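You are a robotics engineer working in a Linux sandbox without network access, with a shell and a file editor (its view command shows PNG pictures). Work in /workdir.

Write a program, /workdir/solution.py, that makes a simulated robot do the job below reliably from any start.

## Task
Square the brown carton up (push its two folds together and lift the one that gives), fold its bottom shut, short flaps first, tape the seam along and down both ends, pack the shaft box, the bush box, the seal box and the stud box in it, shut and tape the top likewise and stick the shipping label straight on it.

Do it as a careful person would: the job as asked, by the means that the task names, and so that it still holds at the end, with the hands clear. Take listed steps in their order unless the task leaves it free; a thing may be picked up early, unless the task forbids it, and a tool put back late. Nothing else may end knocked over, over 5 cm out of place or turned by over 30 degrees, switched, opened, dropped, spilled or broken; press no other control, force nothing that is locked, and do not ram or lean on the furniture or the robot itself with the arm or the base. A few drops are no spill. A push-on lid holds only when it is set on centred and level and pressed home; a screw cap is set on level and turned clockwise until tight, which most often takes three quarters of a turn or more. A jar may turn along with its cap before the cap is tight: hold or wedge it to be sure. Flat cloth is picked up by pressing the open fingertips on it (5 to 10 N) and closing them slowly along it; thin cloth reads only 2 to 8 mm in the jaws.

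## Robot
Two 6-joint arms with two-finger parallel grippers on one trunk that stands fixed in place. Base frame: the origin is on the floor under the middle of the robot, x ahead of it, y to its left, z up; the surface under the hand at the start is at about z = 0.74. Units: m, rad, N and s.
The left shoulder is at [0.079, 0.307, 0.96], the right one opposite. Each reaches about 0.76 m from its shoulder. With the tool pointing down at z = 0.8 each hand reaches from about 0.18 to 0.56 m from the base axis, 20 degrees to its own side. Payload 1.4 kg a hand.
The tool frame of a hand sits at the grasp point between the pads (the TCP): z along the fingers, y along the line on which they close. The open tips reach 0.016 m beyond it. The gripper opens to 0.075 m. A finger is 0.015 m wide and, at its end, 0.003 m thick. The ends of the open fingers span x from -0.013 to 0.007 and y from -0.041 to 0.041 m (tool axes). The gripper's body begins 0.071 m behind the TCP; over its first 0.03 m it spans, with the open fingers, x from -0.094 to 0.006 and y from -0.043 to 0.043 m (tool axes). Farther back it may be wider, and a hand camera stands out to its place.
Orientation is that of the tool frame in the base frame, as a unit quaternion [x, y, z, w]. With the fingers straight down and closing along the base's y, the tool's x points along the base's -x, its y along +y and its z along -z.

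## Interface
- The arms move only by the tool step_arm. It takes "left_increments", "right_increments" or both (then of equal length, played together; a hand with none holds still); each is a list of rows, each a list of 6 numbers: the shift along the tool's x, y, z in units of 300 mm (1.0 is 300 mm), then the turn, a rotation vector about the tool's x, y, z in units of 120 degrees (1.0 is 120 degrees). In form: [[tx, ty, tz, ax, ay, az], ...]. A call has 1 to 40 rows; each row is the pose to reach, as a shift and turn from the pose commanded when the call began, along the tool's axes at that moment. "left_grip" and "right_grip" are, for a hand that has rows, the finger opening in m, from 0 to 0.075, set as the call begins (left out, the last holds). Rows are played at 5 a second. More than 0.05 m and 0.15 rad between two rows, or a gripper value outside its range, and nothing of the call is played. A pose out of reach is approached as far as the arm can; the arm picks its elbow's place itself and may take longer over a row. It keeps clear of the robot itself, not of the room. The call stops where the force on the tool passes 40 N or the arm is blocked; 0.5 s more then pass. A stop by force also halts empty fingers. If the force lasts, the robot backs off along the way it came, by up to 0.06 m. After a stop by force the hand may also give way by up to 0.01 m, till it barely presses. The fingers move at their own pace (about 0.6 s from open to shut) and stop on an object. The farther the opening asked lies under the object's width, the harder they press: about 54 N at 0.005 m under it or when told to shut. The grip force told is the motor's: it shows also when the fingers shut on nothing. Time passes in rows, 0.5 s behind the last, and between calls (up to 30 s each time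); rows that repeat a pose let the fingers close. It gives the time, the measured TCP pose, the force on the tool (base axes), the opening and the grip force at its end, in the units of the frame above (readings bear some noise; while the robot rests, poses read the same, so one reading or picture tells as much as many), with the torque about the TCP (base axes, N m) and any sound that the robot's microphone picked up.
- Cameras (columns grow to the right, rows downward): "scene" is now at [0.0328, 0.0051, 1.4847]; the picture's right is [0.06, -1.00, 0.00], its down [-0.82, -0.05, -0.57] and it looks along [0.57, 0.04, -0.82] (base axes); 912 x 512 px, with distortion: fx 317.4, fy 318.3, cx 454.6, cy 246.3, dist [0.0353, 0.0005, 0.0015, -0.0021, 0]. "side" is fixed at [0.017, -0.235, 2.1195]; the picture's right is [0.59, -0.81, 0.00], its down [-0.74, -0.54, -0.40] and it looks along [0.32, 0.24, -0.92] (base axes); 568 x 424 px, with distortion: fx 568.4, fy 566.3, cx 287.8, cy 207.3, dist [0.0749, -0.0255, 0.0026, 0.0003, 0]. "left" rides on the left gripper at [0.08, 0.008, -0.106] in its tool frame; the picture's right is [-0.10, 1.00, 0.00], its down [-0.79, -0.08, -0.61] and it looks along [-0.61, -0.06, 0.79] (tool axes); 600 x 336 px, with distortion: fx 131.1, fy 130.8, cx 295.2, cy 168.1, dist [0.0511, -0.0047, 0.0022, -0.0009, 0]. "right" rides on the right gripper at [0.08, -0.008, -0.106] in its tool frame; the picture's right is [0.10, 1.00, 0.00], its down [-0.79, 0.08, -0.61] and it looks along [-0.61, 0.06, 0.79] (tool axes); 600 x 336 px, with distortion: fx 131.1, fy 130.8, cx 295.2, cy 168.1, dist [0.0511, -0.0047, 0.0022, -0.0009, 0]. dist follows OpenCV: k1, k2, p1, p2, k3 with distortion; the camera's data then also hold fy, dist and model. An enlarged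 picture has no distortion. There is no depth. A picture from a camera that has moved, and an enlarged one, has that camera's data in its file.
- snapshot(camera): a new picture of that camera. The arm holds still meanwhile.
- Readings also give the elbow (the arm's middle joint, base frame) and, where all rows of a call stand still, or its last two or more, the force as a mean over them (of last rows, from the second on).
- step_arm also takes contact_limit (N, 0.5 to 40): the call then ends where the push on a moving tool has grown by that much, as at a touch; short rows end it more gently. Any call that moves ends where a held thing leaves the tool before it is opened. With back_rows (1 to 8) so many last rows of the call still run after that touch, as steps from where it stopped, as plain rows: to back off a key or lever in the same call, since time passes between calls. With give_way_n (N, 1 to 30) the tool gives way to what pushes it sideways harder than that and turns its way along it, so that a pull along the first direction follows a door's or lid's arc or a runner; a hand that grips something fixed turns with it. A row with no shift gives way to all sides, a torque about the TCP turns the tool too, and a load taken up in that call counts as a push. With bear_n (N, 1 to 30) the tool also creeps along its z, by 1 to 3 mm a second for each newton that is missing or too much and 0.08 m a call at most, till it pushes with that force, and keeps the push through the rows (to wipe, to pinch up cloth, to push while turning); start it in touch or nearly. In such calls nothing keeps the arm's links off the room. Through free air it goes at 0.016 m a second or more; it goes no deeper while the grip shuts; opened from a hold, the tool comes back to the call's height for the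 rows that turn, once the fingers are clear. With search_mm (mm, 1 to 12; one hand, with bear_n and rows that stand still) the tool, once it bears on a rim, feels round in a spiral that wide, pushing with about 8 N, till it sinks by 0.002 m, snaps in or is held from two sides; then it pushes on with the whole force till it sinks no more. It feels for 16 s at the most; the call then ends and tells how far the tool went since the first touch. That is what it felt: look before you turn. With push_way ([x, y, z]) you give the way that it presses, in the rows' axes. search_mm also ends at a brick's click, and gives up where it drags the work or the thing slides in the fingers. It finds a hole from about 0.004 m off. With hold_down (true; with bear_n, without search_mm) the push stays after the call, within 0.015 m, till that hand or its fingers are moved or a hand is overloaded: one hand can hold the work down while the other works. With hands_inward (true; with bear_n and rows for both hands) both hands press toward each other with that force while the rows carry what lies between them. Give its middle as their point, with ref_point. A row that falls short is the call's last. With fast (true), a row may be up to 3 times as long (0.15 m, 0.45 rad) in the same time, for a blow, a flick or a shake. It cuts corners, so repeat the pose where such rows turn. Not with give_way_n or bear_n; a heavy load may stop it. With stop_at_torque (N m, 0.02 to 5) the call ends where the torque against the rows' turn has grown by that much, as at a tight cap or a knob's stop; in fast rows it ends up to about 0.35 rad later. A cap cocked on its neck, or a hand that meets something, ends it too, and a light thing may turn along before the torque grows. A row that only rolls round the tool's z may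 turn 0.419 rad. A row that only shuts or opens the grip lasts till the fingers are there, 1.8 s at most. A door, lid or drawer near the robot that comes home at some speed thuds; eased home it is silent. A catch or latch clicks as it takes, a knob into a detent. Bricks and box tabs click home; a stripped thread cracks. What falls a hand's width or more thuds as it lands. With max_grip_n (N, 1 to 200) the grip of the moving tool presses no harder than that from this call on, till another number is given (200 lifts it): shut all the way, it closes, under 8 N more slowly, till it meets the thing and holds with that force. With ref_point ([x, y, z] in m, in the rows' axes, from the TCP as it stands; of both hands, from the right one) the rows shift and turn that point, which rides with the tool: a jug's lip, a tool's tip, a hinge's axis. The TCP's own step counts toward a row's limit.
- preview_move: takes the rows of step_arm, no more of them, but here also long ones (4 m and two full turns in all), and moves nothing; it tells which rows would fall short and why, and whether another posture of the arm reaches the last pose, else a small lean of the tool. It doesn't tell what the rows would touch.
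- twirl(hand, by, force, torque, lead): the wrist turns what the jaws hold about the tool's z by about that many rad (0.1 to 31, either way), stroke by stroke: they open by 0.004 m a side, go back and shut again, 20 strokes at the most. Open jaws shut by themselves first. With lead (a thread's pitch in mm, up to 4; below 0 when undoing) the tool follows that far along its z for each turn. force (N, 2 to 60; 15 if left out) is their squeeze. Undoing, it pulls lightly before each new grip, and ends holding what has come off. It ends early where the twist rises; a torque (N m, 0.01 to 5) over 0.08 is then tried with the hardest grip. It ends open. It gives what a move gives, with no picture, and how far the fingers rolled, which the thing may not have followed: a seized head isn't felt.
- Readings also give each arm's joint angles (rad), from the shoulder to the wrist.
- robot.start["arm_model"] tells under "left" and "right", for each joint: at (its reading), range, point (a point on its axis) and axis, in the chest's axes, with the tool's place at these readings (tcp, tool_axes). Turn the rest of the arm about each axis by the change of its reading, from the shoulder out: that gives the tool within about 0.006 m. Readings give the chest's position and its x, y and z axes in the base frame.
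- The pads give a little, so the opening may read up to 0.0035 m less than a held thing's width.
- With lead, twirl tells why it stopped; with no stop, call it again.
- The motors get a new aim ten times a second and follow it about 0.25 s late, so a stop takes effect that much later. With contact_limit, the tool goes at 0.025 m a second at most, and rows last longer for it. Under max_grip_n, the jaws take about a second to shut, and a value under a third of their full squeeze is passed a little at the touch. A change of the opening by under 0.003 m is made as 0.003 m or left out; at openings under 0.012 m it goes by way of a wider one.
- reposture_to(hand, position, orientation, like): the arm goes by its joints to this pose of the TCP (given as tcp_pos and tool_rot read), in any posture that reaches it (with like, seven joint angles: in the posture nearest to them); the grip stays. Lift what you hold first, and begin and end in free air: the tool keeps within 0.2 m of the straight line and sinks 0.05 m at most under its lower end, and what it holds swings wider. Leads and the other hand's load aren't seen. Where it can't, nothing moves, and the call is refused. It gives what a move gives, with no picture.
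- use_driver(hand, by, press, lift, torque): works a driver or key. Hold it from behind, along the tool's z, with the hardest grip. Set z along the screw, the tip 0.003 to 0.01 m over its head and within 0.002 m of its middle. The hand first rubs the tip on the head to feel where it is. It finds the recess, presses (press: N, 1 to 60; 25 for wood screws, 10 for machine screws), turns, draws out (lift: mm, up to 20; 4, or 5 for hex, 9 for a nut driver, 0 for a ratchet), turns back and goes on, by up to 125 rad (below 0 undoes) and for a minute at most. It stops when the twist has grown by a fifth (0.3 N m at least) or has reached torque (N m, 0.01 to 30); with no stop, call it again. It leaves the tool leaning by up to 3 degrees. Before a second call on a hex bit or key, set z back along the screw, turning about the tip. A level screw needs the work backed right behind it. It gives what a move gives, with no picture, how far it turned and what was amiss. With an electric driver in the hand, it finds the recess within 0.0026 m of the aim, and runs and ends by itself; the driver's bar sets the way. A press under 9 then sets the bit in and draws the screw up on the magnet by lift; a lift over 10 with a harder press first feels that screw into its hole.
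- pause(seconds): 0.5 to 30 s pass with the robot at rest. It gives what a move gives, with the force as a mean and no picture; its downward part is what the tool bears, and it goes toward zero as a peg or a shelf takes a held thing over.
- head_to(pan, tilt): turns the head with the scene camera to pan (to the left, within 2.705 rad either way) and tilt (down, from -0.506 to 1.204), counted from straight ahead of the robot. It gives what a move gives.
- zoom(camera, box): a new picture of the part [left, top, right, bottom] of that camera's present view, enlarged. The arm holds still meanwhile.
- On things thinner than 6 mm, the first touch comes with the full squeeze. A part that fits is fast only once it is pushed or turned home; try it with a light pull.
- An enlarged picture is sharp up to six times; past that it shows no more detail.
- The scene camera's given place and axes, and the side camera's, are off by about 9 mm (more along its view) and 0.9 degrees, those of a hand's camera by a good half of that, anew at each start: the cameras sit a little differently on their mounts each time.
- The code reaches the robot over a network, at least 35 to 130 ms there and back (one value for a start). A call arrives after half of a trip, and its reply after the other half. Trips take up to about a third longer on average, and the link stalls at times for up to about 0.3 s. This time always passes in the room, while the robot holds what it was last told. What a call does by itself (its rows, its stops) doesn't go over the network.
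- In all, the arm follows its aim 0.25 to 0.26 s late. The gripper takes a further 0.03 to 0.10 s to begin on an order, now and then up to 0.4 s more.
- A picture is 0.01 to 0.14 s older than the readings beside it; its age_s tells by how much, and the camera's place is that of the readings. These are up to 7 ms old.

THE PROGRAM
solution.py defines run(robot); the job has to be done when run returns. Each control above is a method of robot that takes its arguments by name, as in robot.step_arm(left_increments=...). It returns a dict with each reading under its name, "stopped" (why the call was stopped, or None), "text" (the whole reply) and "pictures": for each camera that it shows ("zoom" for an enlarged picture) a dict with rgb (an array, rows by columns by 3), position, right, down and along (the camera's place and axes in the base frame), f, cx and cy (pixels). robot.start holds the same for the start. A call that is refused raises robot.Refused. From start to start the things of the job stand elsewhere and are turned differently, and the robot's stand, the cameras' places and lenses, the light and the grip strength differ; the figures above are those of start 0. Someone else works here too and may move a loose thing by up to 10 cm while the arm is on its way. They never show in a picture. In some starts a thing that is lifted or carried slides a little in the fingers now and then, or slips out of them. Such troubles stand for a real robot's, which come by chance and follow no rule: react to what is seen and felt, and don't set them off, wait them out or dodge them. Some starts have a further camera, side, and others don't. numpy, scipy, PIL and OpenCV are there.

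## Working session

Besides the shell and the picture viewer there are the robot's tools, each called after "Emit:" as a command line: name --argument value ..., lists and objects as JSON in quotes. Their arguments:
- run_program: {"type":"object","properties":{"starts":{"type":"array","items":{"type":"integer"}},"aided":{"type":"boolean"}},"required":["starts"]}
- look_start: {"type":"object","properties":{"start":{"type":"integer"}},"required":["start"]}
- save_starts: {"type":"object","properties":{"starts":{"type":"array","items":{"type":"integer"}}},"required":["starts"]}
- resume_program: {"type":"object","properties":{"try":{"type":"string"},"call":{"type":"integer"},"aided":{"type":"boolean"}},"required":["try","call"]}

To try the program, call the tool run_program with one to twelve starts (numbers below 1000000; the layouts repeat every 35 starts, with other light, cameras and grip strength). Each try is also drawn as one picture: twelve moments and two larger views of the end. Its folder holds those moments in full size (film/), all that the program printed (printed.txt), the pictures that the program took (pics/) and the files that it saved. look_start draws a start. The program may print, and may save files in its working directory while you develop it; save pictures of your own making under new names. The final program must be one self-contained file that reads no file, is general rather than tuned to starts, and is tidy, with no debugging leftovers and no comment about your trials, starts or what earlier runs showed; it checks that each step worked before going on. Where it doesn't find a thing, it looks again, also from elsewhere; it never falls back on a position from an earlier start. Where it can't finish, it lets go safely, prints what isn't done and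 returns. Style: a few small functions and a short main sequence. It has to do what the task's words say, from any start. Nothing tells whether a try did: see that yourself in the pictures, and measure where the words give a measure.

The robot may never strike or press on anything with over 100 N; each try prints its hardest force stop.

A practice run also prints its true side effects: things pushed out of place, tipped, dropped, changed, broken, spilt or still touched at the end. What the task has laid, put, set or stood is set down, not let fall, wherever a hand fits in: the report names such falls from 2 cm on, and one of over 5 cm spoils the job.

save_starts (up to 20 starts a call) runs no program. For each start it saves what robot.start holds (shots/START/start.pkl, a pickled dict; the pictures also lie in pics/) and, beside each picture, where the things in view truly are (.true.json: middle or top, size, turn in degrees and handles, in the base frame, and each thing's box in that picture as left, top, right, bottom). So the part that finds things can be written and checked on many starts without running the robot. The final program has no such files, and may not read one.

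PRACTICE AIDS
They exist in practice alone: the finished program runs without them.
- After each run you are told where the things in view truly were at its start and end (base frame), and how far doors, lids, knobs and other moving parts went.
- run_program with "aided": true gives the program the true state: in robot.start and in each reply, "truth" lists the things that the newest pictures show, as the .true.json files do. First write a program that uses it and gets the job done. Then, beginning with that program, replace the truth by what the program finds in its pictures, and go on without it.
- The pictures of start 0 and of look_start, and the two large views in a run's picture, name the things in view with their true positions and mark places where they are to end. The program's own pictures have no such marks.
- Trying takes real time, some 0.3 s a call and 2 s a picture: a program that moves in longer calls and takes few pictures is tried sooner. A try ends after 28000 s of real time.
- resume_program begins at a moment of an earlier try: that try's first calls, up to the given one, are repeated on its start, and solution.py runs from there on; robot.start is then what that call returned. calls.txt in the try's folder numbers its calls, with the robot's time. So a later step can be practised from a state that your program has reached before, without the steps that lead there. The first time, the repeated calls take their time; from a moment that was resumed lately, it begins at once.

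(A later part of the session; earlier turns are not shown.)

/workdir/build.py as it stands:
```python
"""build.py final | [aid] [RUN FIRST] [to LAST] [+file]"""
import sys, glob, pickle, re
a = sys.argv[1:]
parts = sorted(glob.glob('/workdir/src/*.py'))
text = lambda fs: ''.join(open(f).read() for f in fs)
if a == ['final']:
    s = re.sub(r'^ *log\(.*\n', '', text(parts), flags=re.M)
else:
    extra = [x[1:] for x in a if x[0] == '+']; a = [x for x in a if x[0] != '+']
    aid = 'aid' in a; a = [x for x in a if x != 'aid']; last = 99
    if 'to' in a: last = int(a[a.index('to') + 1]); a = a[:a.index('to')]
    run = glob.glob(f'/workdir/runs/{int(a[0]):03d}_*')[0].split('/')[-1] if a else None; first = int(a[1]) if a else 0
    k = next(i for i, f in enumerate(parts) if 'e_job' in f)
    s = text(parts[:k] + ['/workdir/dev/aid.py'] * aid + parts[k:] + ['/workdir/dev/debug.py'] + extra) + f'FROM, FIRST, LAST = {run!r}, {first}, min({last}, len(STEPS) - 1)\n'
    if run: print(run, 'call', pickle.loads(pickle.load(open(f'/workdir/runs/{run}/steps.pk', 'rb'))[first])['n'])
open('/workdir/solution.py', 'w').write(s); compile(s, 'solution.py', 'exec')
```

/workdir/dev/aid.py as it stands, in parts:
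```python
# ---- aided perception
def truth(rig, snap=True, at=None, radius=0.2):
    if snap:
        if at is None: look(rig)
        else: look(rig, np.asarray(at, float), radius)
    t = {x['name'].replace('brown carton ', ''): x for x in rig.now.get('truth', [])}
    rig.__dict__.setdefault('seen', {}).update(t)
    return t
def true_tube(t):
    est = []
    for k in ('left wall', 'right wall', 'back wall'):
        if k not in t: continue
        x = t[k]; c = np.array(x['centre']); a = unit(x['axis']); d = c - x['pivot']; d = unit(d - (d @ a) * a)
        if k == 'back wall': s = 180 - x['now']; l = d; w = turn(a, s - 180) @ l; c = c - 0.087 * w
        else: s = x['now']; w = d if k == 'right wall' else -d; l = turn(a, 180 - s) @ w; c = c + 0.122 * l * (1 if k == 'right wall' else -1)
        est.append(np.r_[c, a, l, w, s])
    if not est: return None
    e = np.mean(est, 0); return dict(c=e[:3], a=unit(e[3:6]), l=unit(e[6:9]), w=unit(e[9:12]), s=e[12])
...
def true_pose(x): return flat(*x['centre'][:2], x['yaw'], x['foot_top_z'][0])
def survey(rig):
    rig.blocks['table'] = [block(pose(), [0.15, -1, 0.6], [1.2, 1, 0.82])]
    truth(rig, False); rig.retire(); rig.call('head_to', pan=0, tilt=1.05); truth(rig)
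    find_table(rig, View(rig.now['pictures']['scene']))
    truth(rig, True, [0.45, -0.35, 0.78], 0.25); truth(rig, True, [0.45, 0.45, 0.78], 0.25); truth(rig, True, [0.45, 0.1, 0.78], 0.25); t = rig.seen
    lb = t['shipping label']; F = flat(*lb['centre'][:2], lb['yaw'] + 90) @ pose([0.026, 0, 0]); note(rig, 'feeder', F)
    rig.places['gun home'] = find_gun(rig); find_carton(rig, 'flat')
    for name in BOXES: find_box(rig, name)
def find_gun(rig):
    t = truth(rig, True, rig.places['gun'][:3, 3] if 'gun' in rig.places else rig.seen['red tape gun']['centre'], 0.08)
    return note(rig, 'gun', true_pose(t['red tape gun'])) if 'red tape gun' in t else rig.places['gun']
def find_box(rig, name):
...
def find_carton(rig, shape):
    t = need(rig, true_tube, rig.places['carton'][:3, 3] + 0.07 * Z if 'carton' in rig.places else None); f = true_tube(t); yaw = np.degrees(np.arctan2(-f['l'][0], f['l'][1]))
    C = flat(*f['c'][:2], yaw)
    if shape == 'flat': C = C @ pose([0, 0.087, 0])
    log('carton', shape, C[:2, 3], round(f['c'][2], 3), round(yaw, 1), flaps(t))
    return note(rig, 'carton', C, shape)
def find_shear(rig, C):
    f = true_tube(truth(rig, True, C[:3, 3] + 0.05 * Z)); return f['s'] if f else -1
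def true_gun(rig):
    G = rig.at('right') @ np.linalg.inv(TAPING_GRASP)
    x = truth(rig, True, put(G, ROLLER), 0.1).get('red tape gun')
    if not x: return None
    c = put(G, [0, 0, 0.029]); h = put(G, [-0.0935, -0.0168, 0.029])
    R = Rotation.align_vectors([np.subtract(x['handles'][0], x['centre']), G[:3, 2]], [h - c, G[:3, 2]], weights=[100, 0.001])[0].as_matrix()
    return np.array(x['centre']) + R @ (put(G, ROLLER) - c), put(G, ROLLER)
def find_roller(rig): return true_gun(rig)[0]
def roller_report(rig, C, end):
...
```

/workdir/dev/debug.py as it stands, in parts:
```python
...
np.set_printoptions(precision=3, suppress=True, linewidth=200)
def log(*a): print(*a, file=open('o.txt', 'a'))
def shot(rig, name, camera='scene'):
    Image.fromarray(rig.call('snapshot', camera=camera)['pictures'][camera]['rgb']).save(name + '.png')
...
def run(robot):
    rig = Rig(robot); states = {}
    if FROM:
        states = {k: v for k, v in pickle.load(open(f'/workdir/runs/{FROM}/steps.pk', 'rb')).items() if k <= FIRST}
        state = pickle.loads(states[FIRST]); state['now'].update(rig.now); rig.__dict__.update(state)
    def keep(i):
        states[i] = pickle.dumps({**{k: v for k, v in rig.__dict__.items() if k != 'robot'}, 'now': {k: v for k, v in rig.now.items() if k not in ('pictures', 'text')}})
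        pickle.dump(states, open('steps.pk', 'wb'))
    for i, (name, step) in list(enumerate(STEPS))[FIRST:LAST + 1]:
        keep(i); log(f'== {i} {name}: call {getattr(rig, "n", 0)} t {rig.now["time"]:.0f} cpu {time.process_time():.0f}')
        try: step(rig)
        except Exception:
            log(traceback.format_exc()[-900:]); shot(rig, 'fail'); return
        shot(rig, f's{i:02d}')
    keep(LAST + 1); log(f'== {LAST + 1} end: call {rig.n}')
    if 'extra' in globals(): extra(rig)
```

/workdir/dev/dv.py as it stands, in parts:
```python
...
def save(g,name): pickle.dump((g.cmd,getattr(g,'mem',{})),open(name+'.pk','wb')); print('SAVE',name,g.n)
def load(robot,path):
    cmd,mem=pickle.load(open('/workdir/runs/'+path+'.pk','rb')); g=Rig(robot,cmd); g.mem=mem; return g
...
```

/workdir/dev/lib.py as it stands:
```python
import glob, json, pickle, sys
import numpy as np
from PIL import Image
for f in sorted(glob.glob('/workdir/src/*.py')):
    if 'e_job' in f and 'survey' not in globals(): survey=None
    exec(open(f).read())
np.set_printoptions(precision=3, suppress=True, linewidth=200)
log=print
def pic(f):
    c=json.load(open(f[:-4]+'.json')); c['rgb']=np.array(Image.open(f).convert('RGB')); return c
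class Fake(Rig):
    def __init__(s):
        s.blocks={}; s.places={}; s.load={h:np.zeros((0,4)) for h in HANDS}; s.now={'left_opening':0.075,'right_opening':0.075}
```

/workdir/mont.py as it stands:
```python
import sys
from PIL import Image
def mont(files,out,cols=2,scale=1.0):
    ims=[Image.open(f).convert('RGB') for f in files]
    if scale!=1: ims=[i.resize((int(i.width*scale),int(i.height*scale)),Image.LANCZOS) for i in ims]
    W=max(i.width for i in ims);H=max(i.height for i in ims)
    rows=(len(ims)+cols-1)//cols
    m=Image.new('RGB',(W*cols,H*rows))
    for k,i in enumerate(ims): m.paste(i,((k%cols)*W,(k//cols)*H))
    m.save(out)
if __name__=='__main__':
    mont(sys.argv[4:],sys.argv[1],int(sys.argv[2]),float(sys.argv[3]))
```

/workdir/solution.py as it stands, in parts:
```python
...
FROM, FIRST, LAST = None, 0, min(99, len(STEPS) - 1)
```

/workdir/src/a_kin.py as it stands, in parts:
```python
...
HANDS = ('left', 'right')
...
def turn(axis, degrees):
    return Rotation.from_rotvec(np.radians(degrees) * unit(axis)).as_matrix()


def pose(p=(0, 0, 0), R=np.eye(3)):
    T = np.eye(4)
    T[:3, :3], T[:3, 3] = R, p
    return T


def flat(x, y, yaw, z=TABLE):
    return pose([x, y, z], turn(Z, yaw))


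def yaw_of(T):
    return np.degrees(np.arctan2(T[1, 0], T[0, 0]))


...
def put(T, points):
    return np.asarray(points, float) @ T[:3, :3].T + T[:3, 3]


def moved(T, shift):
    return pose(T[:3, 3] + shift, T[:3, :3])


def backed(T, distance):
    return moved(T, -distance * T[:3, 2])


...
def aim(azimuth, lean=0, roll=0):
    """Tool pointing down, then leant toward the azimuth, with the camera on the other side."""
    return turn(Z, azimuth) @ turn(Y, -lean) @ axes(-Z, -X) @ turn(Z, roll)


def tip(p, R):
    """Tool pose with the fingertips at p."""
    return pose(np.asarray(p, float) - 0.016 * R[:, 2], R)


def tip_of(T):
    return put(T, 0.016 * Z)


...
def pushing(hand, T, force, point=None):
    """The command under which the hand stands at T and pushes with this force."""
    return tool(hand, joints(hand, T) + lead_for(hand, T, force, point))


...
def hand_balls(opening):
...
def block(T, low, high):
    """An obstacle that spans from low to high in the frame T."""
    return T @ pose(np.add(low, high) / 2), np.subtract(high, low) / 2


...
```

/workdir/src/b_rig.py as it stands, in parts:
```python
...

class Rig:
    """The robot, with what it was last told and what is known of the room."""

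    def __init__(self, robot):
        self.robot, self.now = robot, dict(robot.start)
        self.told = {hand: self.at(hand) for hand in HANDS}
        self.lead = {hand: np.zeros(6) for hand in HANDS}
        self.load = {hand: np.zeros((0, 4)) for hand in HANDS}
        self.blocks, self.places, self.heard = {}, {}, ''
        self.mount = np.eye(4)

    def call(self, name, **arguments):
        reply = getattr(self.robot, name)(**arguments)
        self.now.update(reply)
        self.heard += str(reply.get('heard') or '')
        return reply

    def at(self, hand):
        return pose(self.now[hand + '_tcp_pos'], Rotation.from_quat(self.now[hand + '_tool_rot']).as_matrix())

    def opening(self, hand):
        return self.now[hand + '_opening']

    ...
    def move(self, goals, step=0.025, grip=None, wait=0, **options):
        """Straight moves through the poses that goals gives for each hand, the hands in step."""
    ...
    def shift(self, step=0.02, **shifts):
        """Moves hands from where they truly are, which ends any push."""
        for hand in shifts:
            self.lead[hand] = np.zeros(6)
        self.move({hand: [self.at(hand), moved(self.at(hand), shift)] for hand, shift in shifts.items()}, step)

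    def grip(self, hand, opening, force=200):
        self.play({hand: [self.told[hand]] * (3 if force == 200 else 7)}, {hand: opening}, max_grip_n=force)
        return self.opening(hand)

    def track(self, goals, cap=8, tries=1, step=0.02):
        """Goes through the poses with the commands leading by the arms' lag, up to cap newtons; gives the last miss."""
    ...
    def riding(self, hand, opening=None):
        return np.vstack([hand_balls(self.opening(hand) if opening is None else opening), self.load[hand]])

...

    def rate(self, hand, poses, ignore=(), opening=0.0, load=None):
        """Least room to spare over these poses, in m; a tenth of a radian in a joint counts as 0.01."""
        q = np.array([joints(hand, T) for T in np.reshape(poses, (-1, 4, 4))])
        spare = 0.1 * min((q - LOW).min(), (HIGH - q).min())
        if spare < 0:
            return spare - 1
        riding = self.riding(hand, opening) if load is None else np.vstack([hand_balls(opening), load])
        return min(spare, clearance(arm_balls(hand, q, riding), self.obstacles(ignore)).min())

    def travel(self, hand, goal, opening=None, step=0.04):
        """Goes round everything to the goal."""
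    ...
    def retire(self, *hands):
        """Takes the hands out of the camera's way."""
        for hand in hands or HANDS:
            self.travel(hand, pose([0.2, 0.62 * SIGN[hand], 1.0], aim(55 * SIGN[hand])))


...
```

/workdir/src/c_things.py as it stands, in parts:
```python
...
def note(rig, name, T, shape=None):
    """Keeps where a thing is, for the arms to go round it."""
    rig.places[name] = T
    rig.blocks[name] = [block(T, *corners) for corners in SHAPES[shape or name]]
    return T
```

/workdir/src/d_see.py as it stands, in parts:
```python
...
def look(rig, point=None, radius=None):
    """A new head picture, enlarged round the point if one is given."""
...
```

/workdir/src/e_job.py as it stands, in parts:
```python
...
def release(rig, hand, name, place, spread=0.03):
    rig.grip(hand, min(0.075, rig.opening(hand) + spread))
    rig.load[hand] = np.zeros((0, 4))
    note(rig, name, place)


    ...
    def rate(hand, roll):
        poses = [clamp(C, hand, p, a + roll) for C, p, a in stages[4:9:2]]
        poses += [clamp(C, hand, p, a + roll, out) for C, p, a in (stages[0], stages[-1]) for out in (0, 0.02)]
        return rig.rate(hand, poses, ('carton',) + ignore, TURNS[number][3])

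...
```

```bash
cd /workdir && cat > dev/x_t.py <<'E'
def record(rig):
    def names(): return [x['name'].replace('brown carton ','') for x in rig.now['truth']]
    log('start', names())
    rig.blocks['table'] = [block(pose(), [0.15, -1, 0.6], [1.2, 1, 0.82])]
    rig.retire(); log('moved', names()); rig.call('head_to', pan=0, tilt=1.05); look(rig); log('wide', names())
    look(rig, np.array([0.53, -0.33, 0.77]), 0.16); log('zoom', names())
    r = rig.call('snapshot', camera='side'); log('side', names())
    rig.call('head_to', pan=-1.2, tilt=1.05); look(rig); log('pan', names())
    rig.call('head_to', pan=-1.7, tilt=1.05); look(rig); log('pan', names())
STEPS = (('record', record),)
E
python3 build.py aid +dev/x_t.py; python3 - <<'E'
import json
for s in (1,21):
  for c in ('scene','side','left','right'):
    import glob
    for f in glob.glob(f'/workdir/shots/{s}/**/*{c}*.true.json',recursive=True):
        d=json.load(open(f)); d=d if isinstance(d,list) else d.get('things',d)
        print(s,c,[x['name'].replace('brown carton ','') for x in d])
E
```

```text
1 scene ['shaft box', 'inside', 'bush box', 'seal box', 'stud box', 'shipping label', 'back bottom flap', 'back wall', 'left bottom flap', 'front bottom flap', 'left wall', 'back top flap', 'left top flap', 'front top flap', 'red tape gun']
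1 side ['shaft box', 'inside', 'bush box', 'seal box', 'stud box', 'shipping label', 'back bottom flap', 'back wall', 'left bottom flap', 'front bottom flap', 'left wall', 'back top flap', 'left top flap', 'front top flap', 'red tape gun']
1 left ['shaft box', 'inside', 'bush box', 'seal box', 'stud box', 'shipping label', 'back bottom flap', 'back wall', 'left bottom flap', 'front bottom flap', 'left wall', 'back top flap', 'left top flap', 'front top flap', 'red tape gun']
1 right ['shaft box', 'inside', 'bush box', 'seal box', 'stud box', 'shipping label', 'back bottom flap', 'back wall', 'left bottom flap', 'front bottom flap', 'left wall', 'back top flap', 'left top flap', 'front top flap', 'red tape gun']
21 scene ['shaft box', 'inside', 'bush box', 'seal box', 'stud box', 'shipping label', 'back bottom flap', 'left bottom flap', 'front bottom flap', 'back wall', 'left wall', 'left top flap', 'back top flap', 'front top flap']
21 side ['shaft box', 'inside', 'bush box', 'seal box', 'stud box', 'shipping label', 'back bottom flap', 'left bottom flap', 'front bottom flap', 'back wall', 'left wall', 'left top flap', 'back top flap', 'front top flap']
21 left ['shaft box', 'inside', 'bush box', 'seal box', 'stud box', 'shipping label', 'back bottom flap', 'left bottom flap', 'front bottom flap', 'back wall', 'left wall', 'left top flap', 'back top flap', 'front top flap']
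21 right ['shaft box', 'inside', 'bush box', 'seal box', 'stud box', 'shipping label', 'back bottom flap', 'left bottom flap', 'front bottom flap', 'back wall', 'left wall', 'left top flap', 'back top flap', 'front top flap']
```

Emit:
run_program --starts '[1]' --aided true

```text
start 1: the program ran to its end; ended at 12 s after 11 calls; force stops 0; side effects: none; picture: runs/066_start1/film.png
truly, at the start (base frame, m): shaft box middle [0.628, 0.256, 0.765], turned 17.0 degrees; brown carton inside top [0.418, 0.046, 0.828], turned -92.0 degrees; bush box middle [0.725, 0.146, 0.757], turned -41.0 degrees; seal box middle [0.431, 0.351, 0.753], turned 72.0 degrees; stud box middle [0.412, 0.238, 0.754], turned 120.0 degrees; shipping label middle [0.54, -0.516, 0.815], turned -76.0 degrees; brown carton back bottom flap middle [0.363, -0.122, 0.752], turned to 0.0 degrees (shut 90.0, open 0.0); brown carton back wall middle [0.457, -0.125, 0.752], turned to 178.0 degrees (shut 90.0, open 0.0); brown carton left bottom flap middle [0.374, 0.083, 0.749], turned to 0.0 degrees (shut 90.0, open 0.0); brown carton front bottom flap middle [0.369, 0.048, 0.742], turned to 0.0 degrees (shut 90.0, open 0.0); brown carton left wall middle [0.464, 0.08, 0.749], turned to 2.0 degrees (shut 90.0, open 0.0); brown carton back top flap middle [0.55, -0.128, 0.752], turned to 0.0 degrees (shut 90.0, open 0.0); brown carton left top flap middle [0.553, 0.077, 0.749], turned to 0.0 degrees (shut 90.0, open 0.0); brown carton front top flap middle [0.556, 0.042, 0.742], turned to 0.0 degrees (shut 90.0, open 0.0); red tape gun middle [0.53, -0.33, 0.769], turned 7.0 degrees
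truly, at the end (base frame, m): shaft box middle [0.628, 0.256, 0.765], turned 17.0 degrees; brown carton inside top [0.418, 0.046, 0.828], turned -92.0 degrees; bush box middle [0.725, 0.146, 0.757], turned -41.0 degrees; seal box middle [0.431, 0.351, 0.753], turned 72.0 degrees; stud box middle [0.412, 0.238, 0.754], turned 120.0 degrees; shipping label middle [0.54, -0.516, 0.815], turned -76.0 degrees
truly, parts that move: brown carton back bottom flap turns from 90 (shut) to 0 (open) degrees: 0 at the start, 0 to 0 on the way, 0 at the end; brown carton back wall turns from 90 (shut) to 0 (open) degrees: 178 at the start, 178 to 178 on the way, 178 at the end; brown carton left bottom flap turns from 90 (shut) to 0 (open) degrees: 0 at the start, 0 to 0 on the way, 0 at the end; brown carton front bottom flap turns from 90 (shut) to 0 (open) degrees: 0 at the start, 0 to 0 on the way, 0 at the end; brown carton left wall turns from 90 (shut) to 0 (open) degrees: 2 at the start, 2 to 2 on the way, 2 at the end; brown carton back top flap turns from 90 (shut) to 0 (open) degrees: 0 at the start, 0 to 0 on the way, 0 at the end; brown carton left top flap turns from 90 (shut) to 0 (open) degrees: 0 at the start, 0 to 0 on the way, 0 at the end; brown carton front top flap turns from 90 (shut) to 0 (open) degrees: 0 at the start, 0 to 0 on the way, 0 at the end
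```

```bash
cd /workdir; cat $(ls -d runs/* | tail -1)/o.txt
```

```text
== 0 record: call 0 t 0 cpu 0
start ['shaft box', 'inside', 'bush box', 'seal box', 'stud box', 'shipping label', 'back bottom flap', 'back wall', 'left bottom flap', 'front bottom flap', 'left wall', 'back top flap', 'left top flap', 'front top flap', 'red tape gun']
moved ['shaft box', 'inside', 'bush box', 'seal box', 'stud box', 'shipping label']
wide ['shaft box', 'inside', 'bush box', 'seal box', 'stud box', 'shipping label']
zoom ['shaft box', 'inside', 'bush box', 'seal box', 'stud box', 'shipping label']
side ['shaft box', 'inside', 'bush box', 'seal box', 'stud box', 'shipping label']
pan ['shaft box', 'inside', 'bush box', 'seal box', 'stud box', 'shipping label']
pan ['shaft box', 'inside', 'bush box', 'seal box', 'stud box', 'shipping label']
== 1 end: call 11
```

```bash
cd /workdir && python3 - <<'E'
s=open('dev/aid.py').read()
a=s.index('def truth'); b=s.index('def true_tube')
s=s[:a]+'''def truth(rig, snap=True, at=None, radius=0.2):
    seen = rig.__dict__.setdefault('seen', {})
    t = {x['name'].replace('brown carton ', ''): x for x in rig.now.get('truth', [])}
    if any('wall' in k for k in t):
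        for k in [k for k in seen if 'wall' in k]: del seen[k]
    seen.update(t)
    return seen
_plain = Rig.call
def _keeping(self, name, **k):
    truth(self); r = _plain(self, name, **k); truth(self); return r
Rig.call = _keeping
'''+s[b:]
s=s.replace("rig.call('head_to', pan=0, tilt=1.05); truth(rig)","rig.call('head_to', pan=0, tilt=1.05); look(rig)")
s=s.replace("    truth(rig, True, [0.45, -0.35, 0.78], 0.25); truth(rig, True, [0.45, 0.45, 0.78], 0.25); truth(rig, True, [0.45, 0.1, 0.78], 0.25); t = rig.seen","    t = rig.seen")
open('dev/aid.py','w').write(s)
E
python3 build.py aid
```

```text
(no output)
```

Emit:
run_program --starts '[1]' --aided true

```text
start 1: the program ran to its end; ended at 40 s after 22 calls; force stops 0; side effects: sp gun is still touched; picture: runs/067_start1/film.png
truly, at the start (base frame, m): shaft box middle [0.628, 0.256, 0.765], turned 17.0 degrees; brown carton inside top [0.418, 0.046, 0.828], turned -92.0 degrees; bush box middle [0.725, 0.146, 0.757], turned -41.0 degrees; seal box middle [0.431, 0.351, 0.753], turned 72.0 degrees; stud box middle [0.412, 0.238, 0.754], turned 120.0 degrees; shipping label middle [0.54, -0.516, 0.815], turned -76.0 degrees; brown carton back bottom flap middle [0.363, -0.122, 0.752], turned to 0.0 degrees (shut 90.0, open 0.0); brown carton back wall middle [0.457, -0.125, 0.752], turned to 178.0 degrees (shut 90.0, open 0.0); brown carton left bottom flap middle [0.374, 0.083, 0.749], turned to 0.0 degrees (shut 90.0, open 0.0); brown carton front bottom flap middle [0.369, 0.048, 0.742], turned to 0.0 degrees (shut 90.0, open 0.0); brown carton left wall middle [0.464, 0.08, 0.749], turned to 2.0 degrees (shut 90.0, open 0.0); brown carton back top flap middle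 [0.55, -0.128, 0.752], turned to 0.0 degrees (shut 90.0, open 0.0); brown carton left top flap middle [0.553, 0.077, 0.749], turned to 0.0 degrees (shut 90.0, open 0.0); brown carton front top flap middle [0.556, 0.042, 0.742], turned to 0.0 degrees (shut 90.0, open 0.0); red tape gun middle [0.53, -0.33, 0.769], turned 7.0 degrees
truly, at the end (base frame, m): shaft box middle [0.628, 0.256, 0.765], turned 17.0 degrees; brown carton inside top [0.418, 0.046, 0.829], turned -92.0 degrees; bush box middle [0.725, 0.146, 0.757], turned -41.0 degrees; seal box middle [0.431, 0.351, 0.753], turned 72.0 degrees; stud box middle [0.412, 0.238, 0.754], turned 120.0 degrees; shipping label middle [0.54, -0.516, 0.815], turned -76.0 degrees; brown carton back bottom flap middle [0.363, -0.122, 0.751], turned to 0.4 degrees (shut 90.0, open 0.0); red tape gun middle [0.405, -0.136, 0.798], turned -60.0 degrees; brown carton back wall middle [0.457, -0.125, 0.752], turned to 178.0 degrees (shut 90.0, open 0.0); brown carton front bottom flap middle [0.369, 0.048, 0.742], turned to -0.0 degrees (shut 90.0, open 0.0); brown carton left bottom flap middle [0.374, 0.083, 0.749], turned to 0.0 degrees (shut 90.0, open 0.0); brown carton back top flap middle [0.55, -0.128, 0.752], turned to 0.0 degrees (shut 90.0, open 0.0); brown carton left wall middle [0.464, 0.08, 0.749], turned to 2.0 degrees (shut 90.0, open 0.0); brown carton front top flap middle [0.556, 0.042, 0.742], turned to -0.0 degrees (shut 90.0, open 0.0); brown carton left top flap middle [0.553, 0.077, 0.749], turned to 0.0 degrees (shut 90.0, open 0.0)
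truly, parts that move: brown carton back bottom flap turns from 90 (shut) to 0 (open) degrees: 0 at the start, 0 to 0.4 on the way, 0.4 at the end; brown carton back wall turns from 90 (shut) to 0 (open) degrees: 178 at the start, 178 to 178 on the way, 178 at the end; brown carton left bottom flap turns from 90 (shut) to 0 (open) degrees: 0 at the start, 0 to 0 on the way, 0 at the end; brown carton front bottom flap turns from 90 (shut) to 0 (open) degrees: 0 at the start, 0 to 0 on the way, -0 at the end; brown carton left wall turns from 90 (shut) to 0 (open) degrees: 2 at the start, 2 to 2 on the way, 2 at the end; brown carton back top flap turns from 90 (shut) to 0 (open) degrees: 0 at the start, 0 to 0 on the way, 0 at the end; brown carton left top flap turns from 90 (shut) to 0 (open) degrees: 0 at the start, 0 to 0 on the way, 0 at the end; brown carton front top flap turns from 90 (shut) to 0 (open) degrees: 0 at the start, 0 to 0 on the way, -0 at the end
```

```bash
cd /workdir; cat $(ls -d runs/* | tail -1)/o.txt
```

```text
== 0 looking over the table: call 0 t 0 cpu 1
table 0.3200000000000002 [-0.718  0.57 ] leaflet 0.7560000000000006 -0.17799999999999938 0.23388000000000086
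carton flat [0.463 0.047] 0.748 -1.7 bw=178
shaft box [0.628, 0.256, 0.765] 17.0 0
bush box [0.725, 0.146, 0.757] -41.0 0
seal box [0.431, 0.351, 0.753] 72.0 0
stud box [0.412, 0.238, 0.754] 120.0 0
== 1 readying the tape gun: call 5 t 9 cpu 1
Traceback (most recent call last):
  File "solution.py", line 1168, in run
    try: step(rig)
         ~~~~^^^^^
  File "solution.py", line 686, in ready_gun
    park_gun(rig)
    ~~~~~~~~^^^^^
  File "solution.py", line 671, in park_gun
    raise Trouble('there is no room for the tape gun')
<run_path>.Trouble: there is no room for the tape gun
```

```bash
cd /workdir && python3 - <<'E'
s=open('src/b_rig.py').read()
s=s.replace("opening=0.0, load=None):","opening=0.0, load=NOTHING):")
s=s.replace("        riding = self.riding(hand, opening) if load is None else np.vstack([hand_balls(opening), load])\n","        riding = np.vstack([hand_balls(opening), load])\n")
s=s.replace("{hand: np.zeros((0, 4)) for hand in HANDS}","{hand: NOTHING for hand in HANDS}")
s=s.replace("class Rig:","NOTHING = np.zeros((0, 4))\n\n\nclass Rig:")
open('src/b_rig.py','w').write(s)
s=open('src/e_job.py').read()
s=s.replace("rig.load[hand] = np.zeros((0, 4))","rig.load[hand] = NOTHING")
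open('src/e_job.py','w').write(s)
E
ls -la --time-style=full-iso runs/067_start1 runs/067_start1/pics | head -40; cat runs/067_start1/calls.txt | cut -c1-150; for r in 060 059 054 052 038; do d=$(ls -d runs/${r}_*); echo $d $(wc -l < $d/calls.txt) $(tail -1 $d/calls.txt | cut -c1-60) $(stat -c '%w %y' $d); done; nproc; uptime
```

```text
runs/067_start1:
total 3768
drwxr-xr-x  4 agent agent    4096 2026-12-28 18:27:10.991201223 +0000 .
drwxr-xr-x 80 agent agent    4096 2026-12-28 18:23:08.667192366 +0000 ..
-rw-r--r--  1 agent agent     403 1970-01-01 00:00:00.000000000 +0000 calls.txt
-rw-r--r--  1 agent agent  580569 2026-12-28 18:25:50.563198283 +0000 fail.png
drwxr-xr-x  2 agent agent    4096 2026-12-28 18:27:10.983201223 +0000 film
-rw-r--r--  1 agent agent 1184499 1970-01-01 00:00:00.000000000 +0000 film.png
-rw-r--r--  1 agent agent     747 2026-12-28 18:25:37.243197796 +0000 o.txt
drwxr-xr-x  2 agent agent    4096 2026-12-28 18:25:50.247300966 +0000 pics
-rw-r--r--  1 agent agent       0 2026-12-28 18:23:09.352924976 +0000 printed.txt
-rw-r--r--  1 agent agent  582150 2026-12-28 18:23:38.899193471 +0000 s00.png
-rw-r--r--  1 agent agent   56324 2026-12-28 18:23:08.676249027 +0000 solution.py
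-rw-r--r--  1 agent agent 1418397 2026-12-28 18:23:38.905311125 +0000 steps.pk

runs/067_start1/pics:
total 3416
drwxr-xr-x 2 agent agent   4096 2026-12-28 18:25:50.247300966 +0000 .
drwxr-xr-x 4 agent agent   4096 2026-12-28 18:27:10.991201223 +0000 ..
-rw-r--r-- 1 agent agent    276 1970-01-01 00:00:00.000000000 +0000 000_left.json
-rw-r--r-- 1 agent agent 296467 1970-01-01 00:00:00.000000000 +0000 000_left.png
-rw-r--r-- 1 agent agent    279 1970-01-01 00:00:00.000000000 +0000 000_right.json
-rw-r--r-- 1 agent agent 307617 1970-01-01 00:00:00.000000000 +0000 000_right.png
-rw-r--r-- 1 agent agent    278 1970-01-01 00:00:00.000000000 +0000 000_scene.json
-rw-r--r-- 1 agent agent 657547 1970-01-01 00:00:00.000000000 +0000 000_scene.png
-rw-r--r-- 1 agent agent    275 1970-01-01 00:00:00.000000000 +0000 000_side.json
-rw-r--r-- 1 agent agent 334423 1970-01-01 00:00:00.000000000 +0000 000_side.png
-rw-r--r-- 1 agent agent    274 1970-01-01 00:00:00.000000000 +0000 005_scene.json
-rw-r--r-- 1 agent agent 617917 1970-01-01 00:00:00.000000000 +0000 005_scene.png
-rw-r--r-- 1 agent agent    274 1970-01-01 00:00:00.000000000 +0000 006_scene.json
-rw-r--r-- 1 agent agent 618074 1970-01-01 00:00:00.000000000 +0000 006_scene.png
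-rw-r--r-- 1 agent agent    272 1970-01-01 00:00:00.000000000 +0000 027_scene.json
-rw-r--r-- 1 agent agent 617014 1970-01-01 00:00:00.000000000 +0000 027_scene.png
1 3.4 s step_arm
2 7.6 s step_arm
3 8.8 s head_to
4 8.8 s snapshot
5 9.0 s snapshot
6 12.6 s step_arm
7 13.6 s step_arm
8 14.9 s step_arm
9 16.5 s step_arm
10 17.7 s step_arm
11 20.7 s step_arm
12 21.7 s step_arm
13 22.4 s step_arm
14 23.9 s step_arm
15 25.3 s step_arm
16 26.9 s step_arm
17 33.3 s step_arm
18 34.3 s step_arm
19 35.5 s step_arm
20 36.8 s step_arm
21 38.0 s step_arm
22 40.3 s snapshot
runs/060_start31 250 250 787.4 s step_arm 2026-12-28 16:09:30.046899292 +0000 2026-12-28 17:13:14.563039075 +0000
runs/059_start31 171 171 352.1 s zoom 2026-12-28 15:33:55.222821266 +0000 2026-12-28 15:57:47.058873598 +0000
runs/054_start31 239 239 706.6 s zoom 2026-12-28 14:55:39.746737368 +0000 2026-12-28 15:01:24.210749958 +0000
runs/052_start31 189 189 641.8 s zoom 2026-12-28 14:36:36.426695581 +0000 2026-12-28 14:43:17.662710246 +0000
runs/038_start31 78 78 206.7 s zoom 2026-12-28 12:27:35.366412651 +0000 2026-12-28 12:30:55.922419981 +0000
2
 18:27:25 up  9:41,  0 users,  load average: 0.04, 0.05, 0.08
```

```bash
cd /workdir && python3 - <<'E'
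import pickle
from PIL import Image
fs=[]
for s in (0,1,6,34):
    T,d=pickle.load(open(f'runs/064_start{s}/data.pk','rb'))
    Image.fromarray(d['shipping label']['rgb']).save(f'v/w{s}.png'); fs.append(f'v/w{s}.png')
    print(T['shipping label'],T.get('label feeder'))
from mont import mont
mont(fs,'v/a.png',2,0.8)
E
grep -h -i "goal" shots/0/*/*scene*.true.json shots/0/*.true.json 2>/dev/null | head -c 1500
```

```text
{'name': 'shipping label', 'centre': [0.44, -0.34, 0.815], 'size': [0.076, 0.114, 0.0], 'yaw': -119.0, 'tilt': 0, 'foot_top_z': [0.814, 0.816]} {'name': 'label feeder', 'centre': [0.463, -0.352, 0.777], 'size': [0.12, 0.118, 0.075], 'yaw': -119.0, 'tilt': 0, 'foot_top_z': [0.74, 0.815]}
{'name': 'shipping label', 'centre': [0.54, -0.516, 0.815], 'size': [0.076, 0.114, 0.0], 'yaw': -76.0, 'tilt': 0, 'foot_top_z': [0.814, 0.816]} None
{'name': 'shipping label', 'centre': [0.304, -0.387, 0.815], 'size': [0.076, 0.114, 0.0], 'yaw': -68.0, 'tilt': 0, 'foot_top_z': [0.814, 0.816]} {'name': 'label feeder', 'centre': [0.328, -0.377, 0.777], 'size': [0.12, 0.118, 0.075], 'yaw': -68.0, 'tilt': 0, 'foot_top_z': [0.74, 0.815]}
{'name': 'shipping label', 'centre': [0.47, -0.333, 0.815], 'size': [0.076, 0.114, 0.0], 'yaw': -62.0, 'tilt': 0, 'foot_top_z': [0.814, 0.816]} {'name': 'label feeder', 'centre': [0.493, -0.321, 0.777], 'size': [0.12, 0.118, 0.075], 'yaw': -62.0, 'tilt': 0, 'foot_top_z': [0.74, 0.815]}
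```

View /workdir/v/a.png

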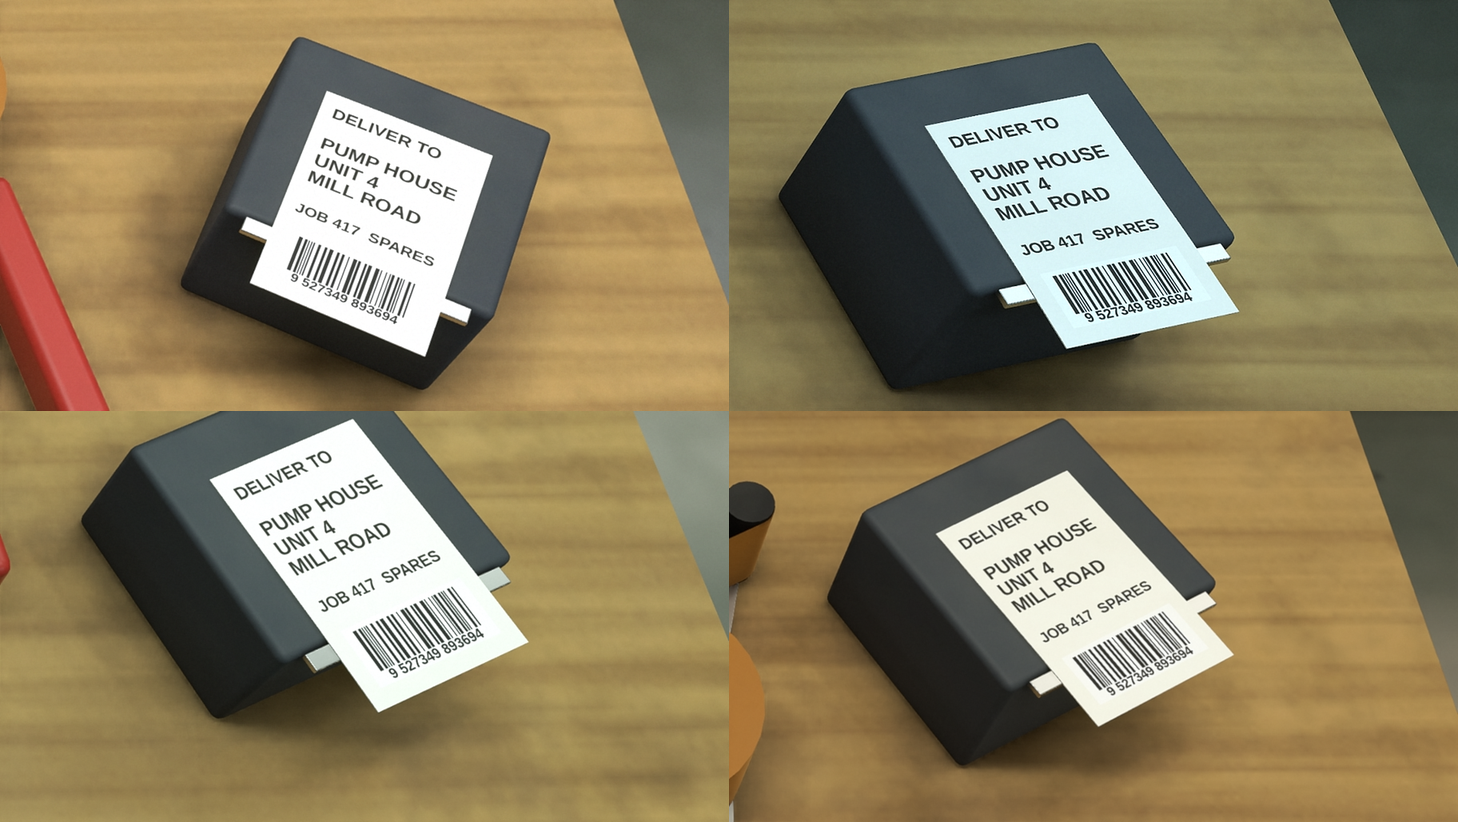

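```bash
cd /workdir && cat > /tmp/t1.py <<'E'
exec(open('/workdir/dev/lib.py').read())
L=pickle.load(open('dev/layouts.pk','rb'))
items=L.items() if isinstance(L,dict) else enumerate(L)
rows=[]
for s,t in items:
    t=t if isinstance(t,dict) else {x['name']:x for x in t}
    lb=t.get('shipping label')
    if not lb: print(s,'none'); continue
    F=flat(*lb['centre'][:2], lb['yaw']+90, 0.815)
    r=Fake(); r.blocks['t']=[block(pose(),[0.15,-1,0.6],[1.2,1,0.74])]
    out=[]
    for off in (0,-30,30,-60,60):
        ok=None
        for dip in range(0,91,5):
            m=max(r.rate('right',[F@pose([-0.045,0,0],turn(Z,off)@aim(0,90-dip,roll))@pose([0,0,-b]) for b in (0,0.03)],(),0.02) for roll in (90,-90))
            if m>0.004: ok=dip; break
        out.append(ok)
    rows.append((lb['centre'][0],s,lb['centre'][:2],lb['yaw']+90,out))
for x in sorted(rows): print(*x[1:])
E
python3 /tmp/t1.py
```

```text
12 [0.262, -0.372] -34.0 [70, 55, 80, 55, 75]
14 [0.299, -0.366] 9.0 [65, 60, 55, 55, 20]
31 [0.3, -0.462] -28.0 [55, 55, 50, 55, 55]
6 [0.304, -0.387] 22.0 [55, 60, 15, 55, 25]
18 [0.315, -0.41] 0.0 [55, 55, 55, 55, 10]
24 [0.315, -0.41] 0.0 [55, 55, 55, 55, 10]
32 [0.315, -0.36] 0.0 [55, 55, 55, 55, 55]
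11 [0.335, -0.469] 15.0 [45, 30, 10, 45, 45]
25 [0.344, -0.486] -12.0 [25, 45, 40, 40, 20]
9 [0.365, -0.46] 0.0 [30, 45, 0, 35, 25]
15 [0.365, -0.31] 0.0 [50, 40, 40, 35, 0]
22 [0.365, -0.46] 0.0 [30, 45, 0, 35, 25]
28 [0.365, -0.36] 0.0 [45, 40, 40, 35, 5]
5 [0.394, -0.433] 27.0 [5, 25, 25, 35, 50]
29 [0.395, -0.512] 32.0 [10, 10, 45, 25, 65]
2 [0.415, -0.46] 0.0 [20, 30, 5, 15, 25]
7 [0.415, -0.51] 0.0 [10, 30, 5, 15, 40]
8 [0.415, -0.36] 0.0 [35, 25, 10, 5, 5]
16 [0.417, -0.543] -7.0 [15, 25, 5, 15, 35]
20 [0.432, -0.416] 2.0 [25, 25, 5, 10, 20]
0 [0.44, -0.34] -29.0 [20, 5, 30, 25, 15]
27 [0.448, -0.386] -31.0 [20, 5, 25, 20, 10]
33 [0.454, -0.543] -4.0 [10, 25, 5, 10, 45]
30 [0.457, -0.391] -4.0 [25, 20, 10, 5, 10]
10 [0.465, -0.41] 0.0 [25, 25, 5, 10, 15]
34 [0.47, -0.333] 28.0 [10, 25, 5, 20, 40]
3 [0.476, -0.45] -7.0 [25, 20, 5, 5, 15]
17 [0.49, -0.463] 19.0 [5, 20, 15, 20, 65]
4 [0.494, -0.478] 24.0 [5, 15, 30, 20, 75]
19 [0.495, -0.45] 0.0 [15, 20, 5, 10, 25]
23 [0.497, -0.318] -12.0 [25, 10, 20, 10, 5]
1 [0.54, -0.516] 14.0 [5, 15, 15, 10, None]
13 [0.556, -0.361] 23.0 [10, 20, 5, 10, 70]
21 [0.56, -0.446] 33.0 [0, 10, None, 15, None]
26 [0.576, -0.399] -8.0 [15, 10, 5, 0, 5]
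```

```bash
cd /workdir && python3 - <<'E'
s=open('dev/aid.py').read()
s=s.replace('''    log('carton', shape, C[:2, 3]''','''    case(rig, shape, C[:3, 3] + 0.08 * Z, 0.25)
    log('carton', shape, C[:2, 3]''')
s=s.replace("f = true_tube(truth(rig, True, C[:3, 3] + 0.05 * Z)); return f['s'] if f else -1","f = true_tube(truth(rig)); return round(f['s'], 1) if f else -1")
s=s.replace("def find_roller(rig): return true_gun(rig)[0]","def find_roller(rig): case(rig, 'roller', true_gun(rig)[1], 0.2); return true_gun(rig)[0]")
s+='''def case(rig, name, point, radius):
    look(rig, np.asarray(point, float), radius)
    with open('cases.pk', 'ab') as f: pickle.dump((name, rig.n, rig.now['pictures']['zoom'], dict(rig.seen), {h: (rig.at(h), rig.opening(h)) for h in HANDS}), f)
'''
s=s.replace("    return note(rig, 'gun', true_pose(t['red tape gun']))","    case(rig, 'gun', t['red tape gun']['centre'], 0.18); log('gun', t['red tape gun']['centre'], t['red tape gun']['yaw'], t['red tape gun']['tilt'])\n    return note(rig, 'gun', true_pose(t['red tape gun']))")
open('dev/aid.py','w').write(s)
s=open('dev/debug.py').read()
s=s.replace("    rig = Rig(robot); states = {}\n","    global STEPS\n    rig = Rig(robot); states = {}\n    if 'choose' in globals(): STEPS = choose(rig) or STEPS\n")
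s=s.replace("        shot(rig, f's{i:02d}')\n","")
s=s.replace("log(f'== {i} {name}: call {getattr(rig, \"n\", 0)} t {rig.now[\"time\"]:.0f} cpu {time.process_time():.0f}')","log(f'== {i} {name}: call {getattr(rig, \"n\", 0)} t {rig.now[\"time\"]:.0f} cpu {time.process_time():.0f} real {time.time() - T0:.0f}')")
s=s.replace("def log(*a)","T0 = time.time()\ndef log(*a)")
s=s.replace("keep(LAST + 1); log(f'== {LAST + 1} end: call {rig.n}')","keep(i + 1); log(f'== {i + 1} end: call {rig.n} t {rig.now[\"time\"]:.0f} real {time.time() - T0:.0f}')")
open('dev/debug.py','w').write(s)
import pickle
L=pickle.load(open('dev/layouts.pk','rb'))
items=L.items() if isinstance(L,dict) else enumerate(L)
ids={s:tuple((t if isinstance(t,dict) else {x['name']:x for x in t})['shaft box']['centre'][:2]) for s,t in items}
print(len(set(ids.values())))
open('dev/debug.py','a').write(f'''IDS = {ids}
def layout(rig):
    c = truth(rig)['shaft box']['centre'][:2]; return min(IDS, key=lambda s: np.hypot(*np.subtract(IDS[s], c)))
''')
E
cat > dev/x_label.py <<'E'
def lab(rig, tag, radius=0.12):
    x = truth(rig)['shipping label']; look(rig, np.array(x['centre']), radius); Image.fromarray(rig.now['pictures']['zoom']['rgb']).save(f'L{rig.n:03d}{tag}.png')
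    x = truth(rig)['shipping label']; log(tag, rig.n, x['centre'], x['size'], x['yaw'], x['tilt'], x['foot_top_z'], 'tip', tip_of(rig.at('right')), round(rig.opening('right'), 4), rig.heard)
def label_test(rig):
    x = truth(rig)['shipping label']; F = flat(*x['centre'][:2], x['yaw'] + 90, 0.815)
    for dip in range(10, 90, 5):
        m, roll = max((rig.rate('right', [F @ pose([-0.053, 0, 0], aim(0, 90 - dip, roll)) @ pose([0, 0, -b]) for b in (0, 0.03)], ('feeder', 'gun'), 0.03), roll) for roll in (90, -90))
        if m > 0.004: break
    log('dip', dip, roll, m); R = aim(0, 90 - dip, roll); d = np.radians(dip)
    G = tip([-0.04, 0, 0], R); T = F @ G
    del rig.blocks['feeder']; rig.blocks['f'] = [block(F, [-0.035, -0.06, -0.075], [0.09, 0.06, 0])]
    rig.travel('right', moved(backed(T, 0.035), 0.01 * Z), 0.035)
    rig.track({'right': backed(T, 0.03)}, cap=3, tries=2); lab(rig, 'pre')
    rig.track({'right': T}, cap=3, step=0.006); lab(rig, 'in'); shot(rig, 'hand', 'right')
    rig.grip('right', 0); lab(rig, 'shut')
    rig.move({'right': moved(rig.told['right'], 0.03 * Z)}, 0.006); lab(rig, 'up')
    rig.move({'right': moved(rig.told['right'], 0.07 * Z)}, 0.01); lab(rig, 'up2')
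    C = rig.places['carton']; P = pose(put(C, [0.0, -0.17, 0.014]), turn(Z, 30))
    T = P @ G
    rig.travel('right', moved(T, 0.1 * Z), step=0.025); lab(rig, 'over'); shot(rig, 'side', 'side') if 'side' in rig.robot.start['pictures'] else 0
    if dip < 25: T = P @ tip([-0.04, 0, 0], aim(0, 65, roll))
    for up in (0.06, 0.03, 0.004):
        rig.track({'right': moved(T, up * Z)}, cap=3, tries=2, step=0.008); lab(rig, f'low{up}')
    rig.grip('right', 0.015); lab(rig, 'open')
    rig.move({'right': moved(rig.told['right'], -0.04 * P[:3, 0] + 0.005 * Z)}, 0.005); lab(rig, 'out')
    rig.shift(right=0.06 * Z); lab(rig, 'off'); log('goal', P[:3, 3], yaw_of(P) - 90)
    rig.grip('right', 0); R = P[:3, :3] @ aim(0, 25)
    A, B = tip(put(P, [0, 0, 0]), R), tip(put(P, [-0.045, 0, 0]), R)
    rig.move({'right': [moved(A, 0.03 * Z), A, pushing('right', A, -5 * Z)]}, 0.015); lab(rig, 'press')
    rig.move({'right': pushing('right', B, -5 * Z - 3 * P[:3, 0])}, 0.008); rig.shift(right=0.06 * Z); lab(rig, 'wiped')
def choose(rig):
    if layout(rig) in (3, 9, 32): return (STEPS[0], ('label', label_test))
E
python3 build.py aid +dev/x_label.py
```

```text
35
```

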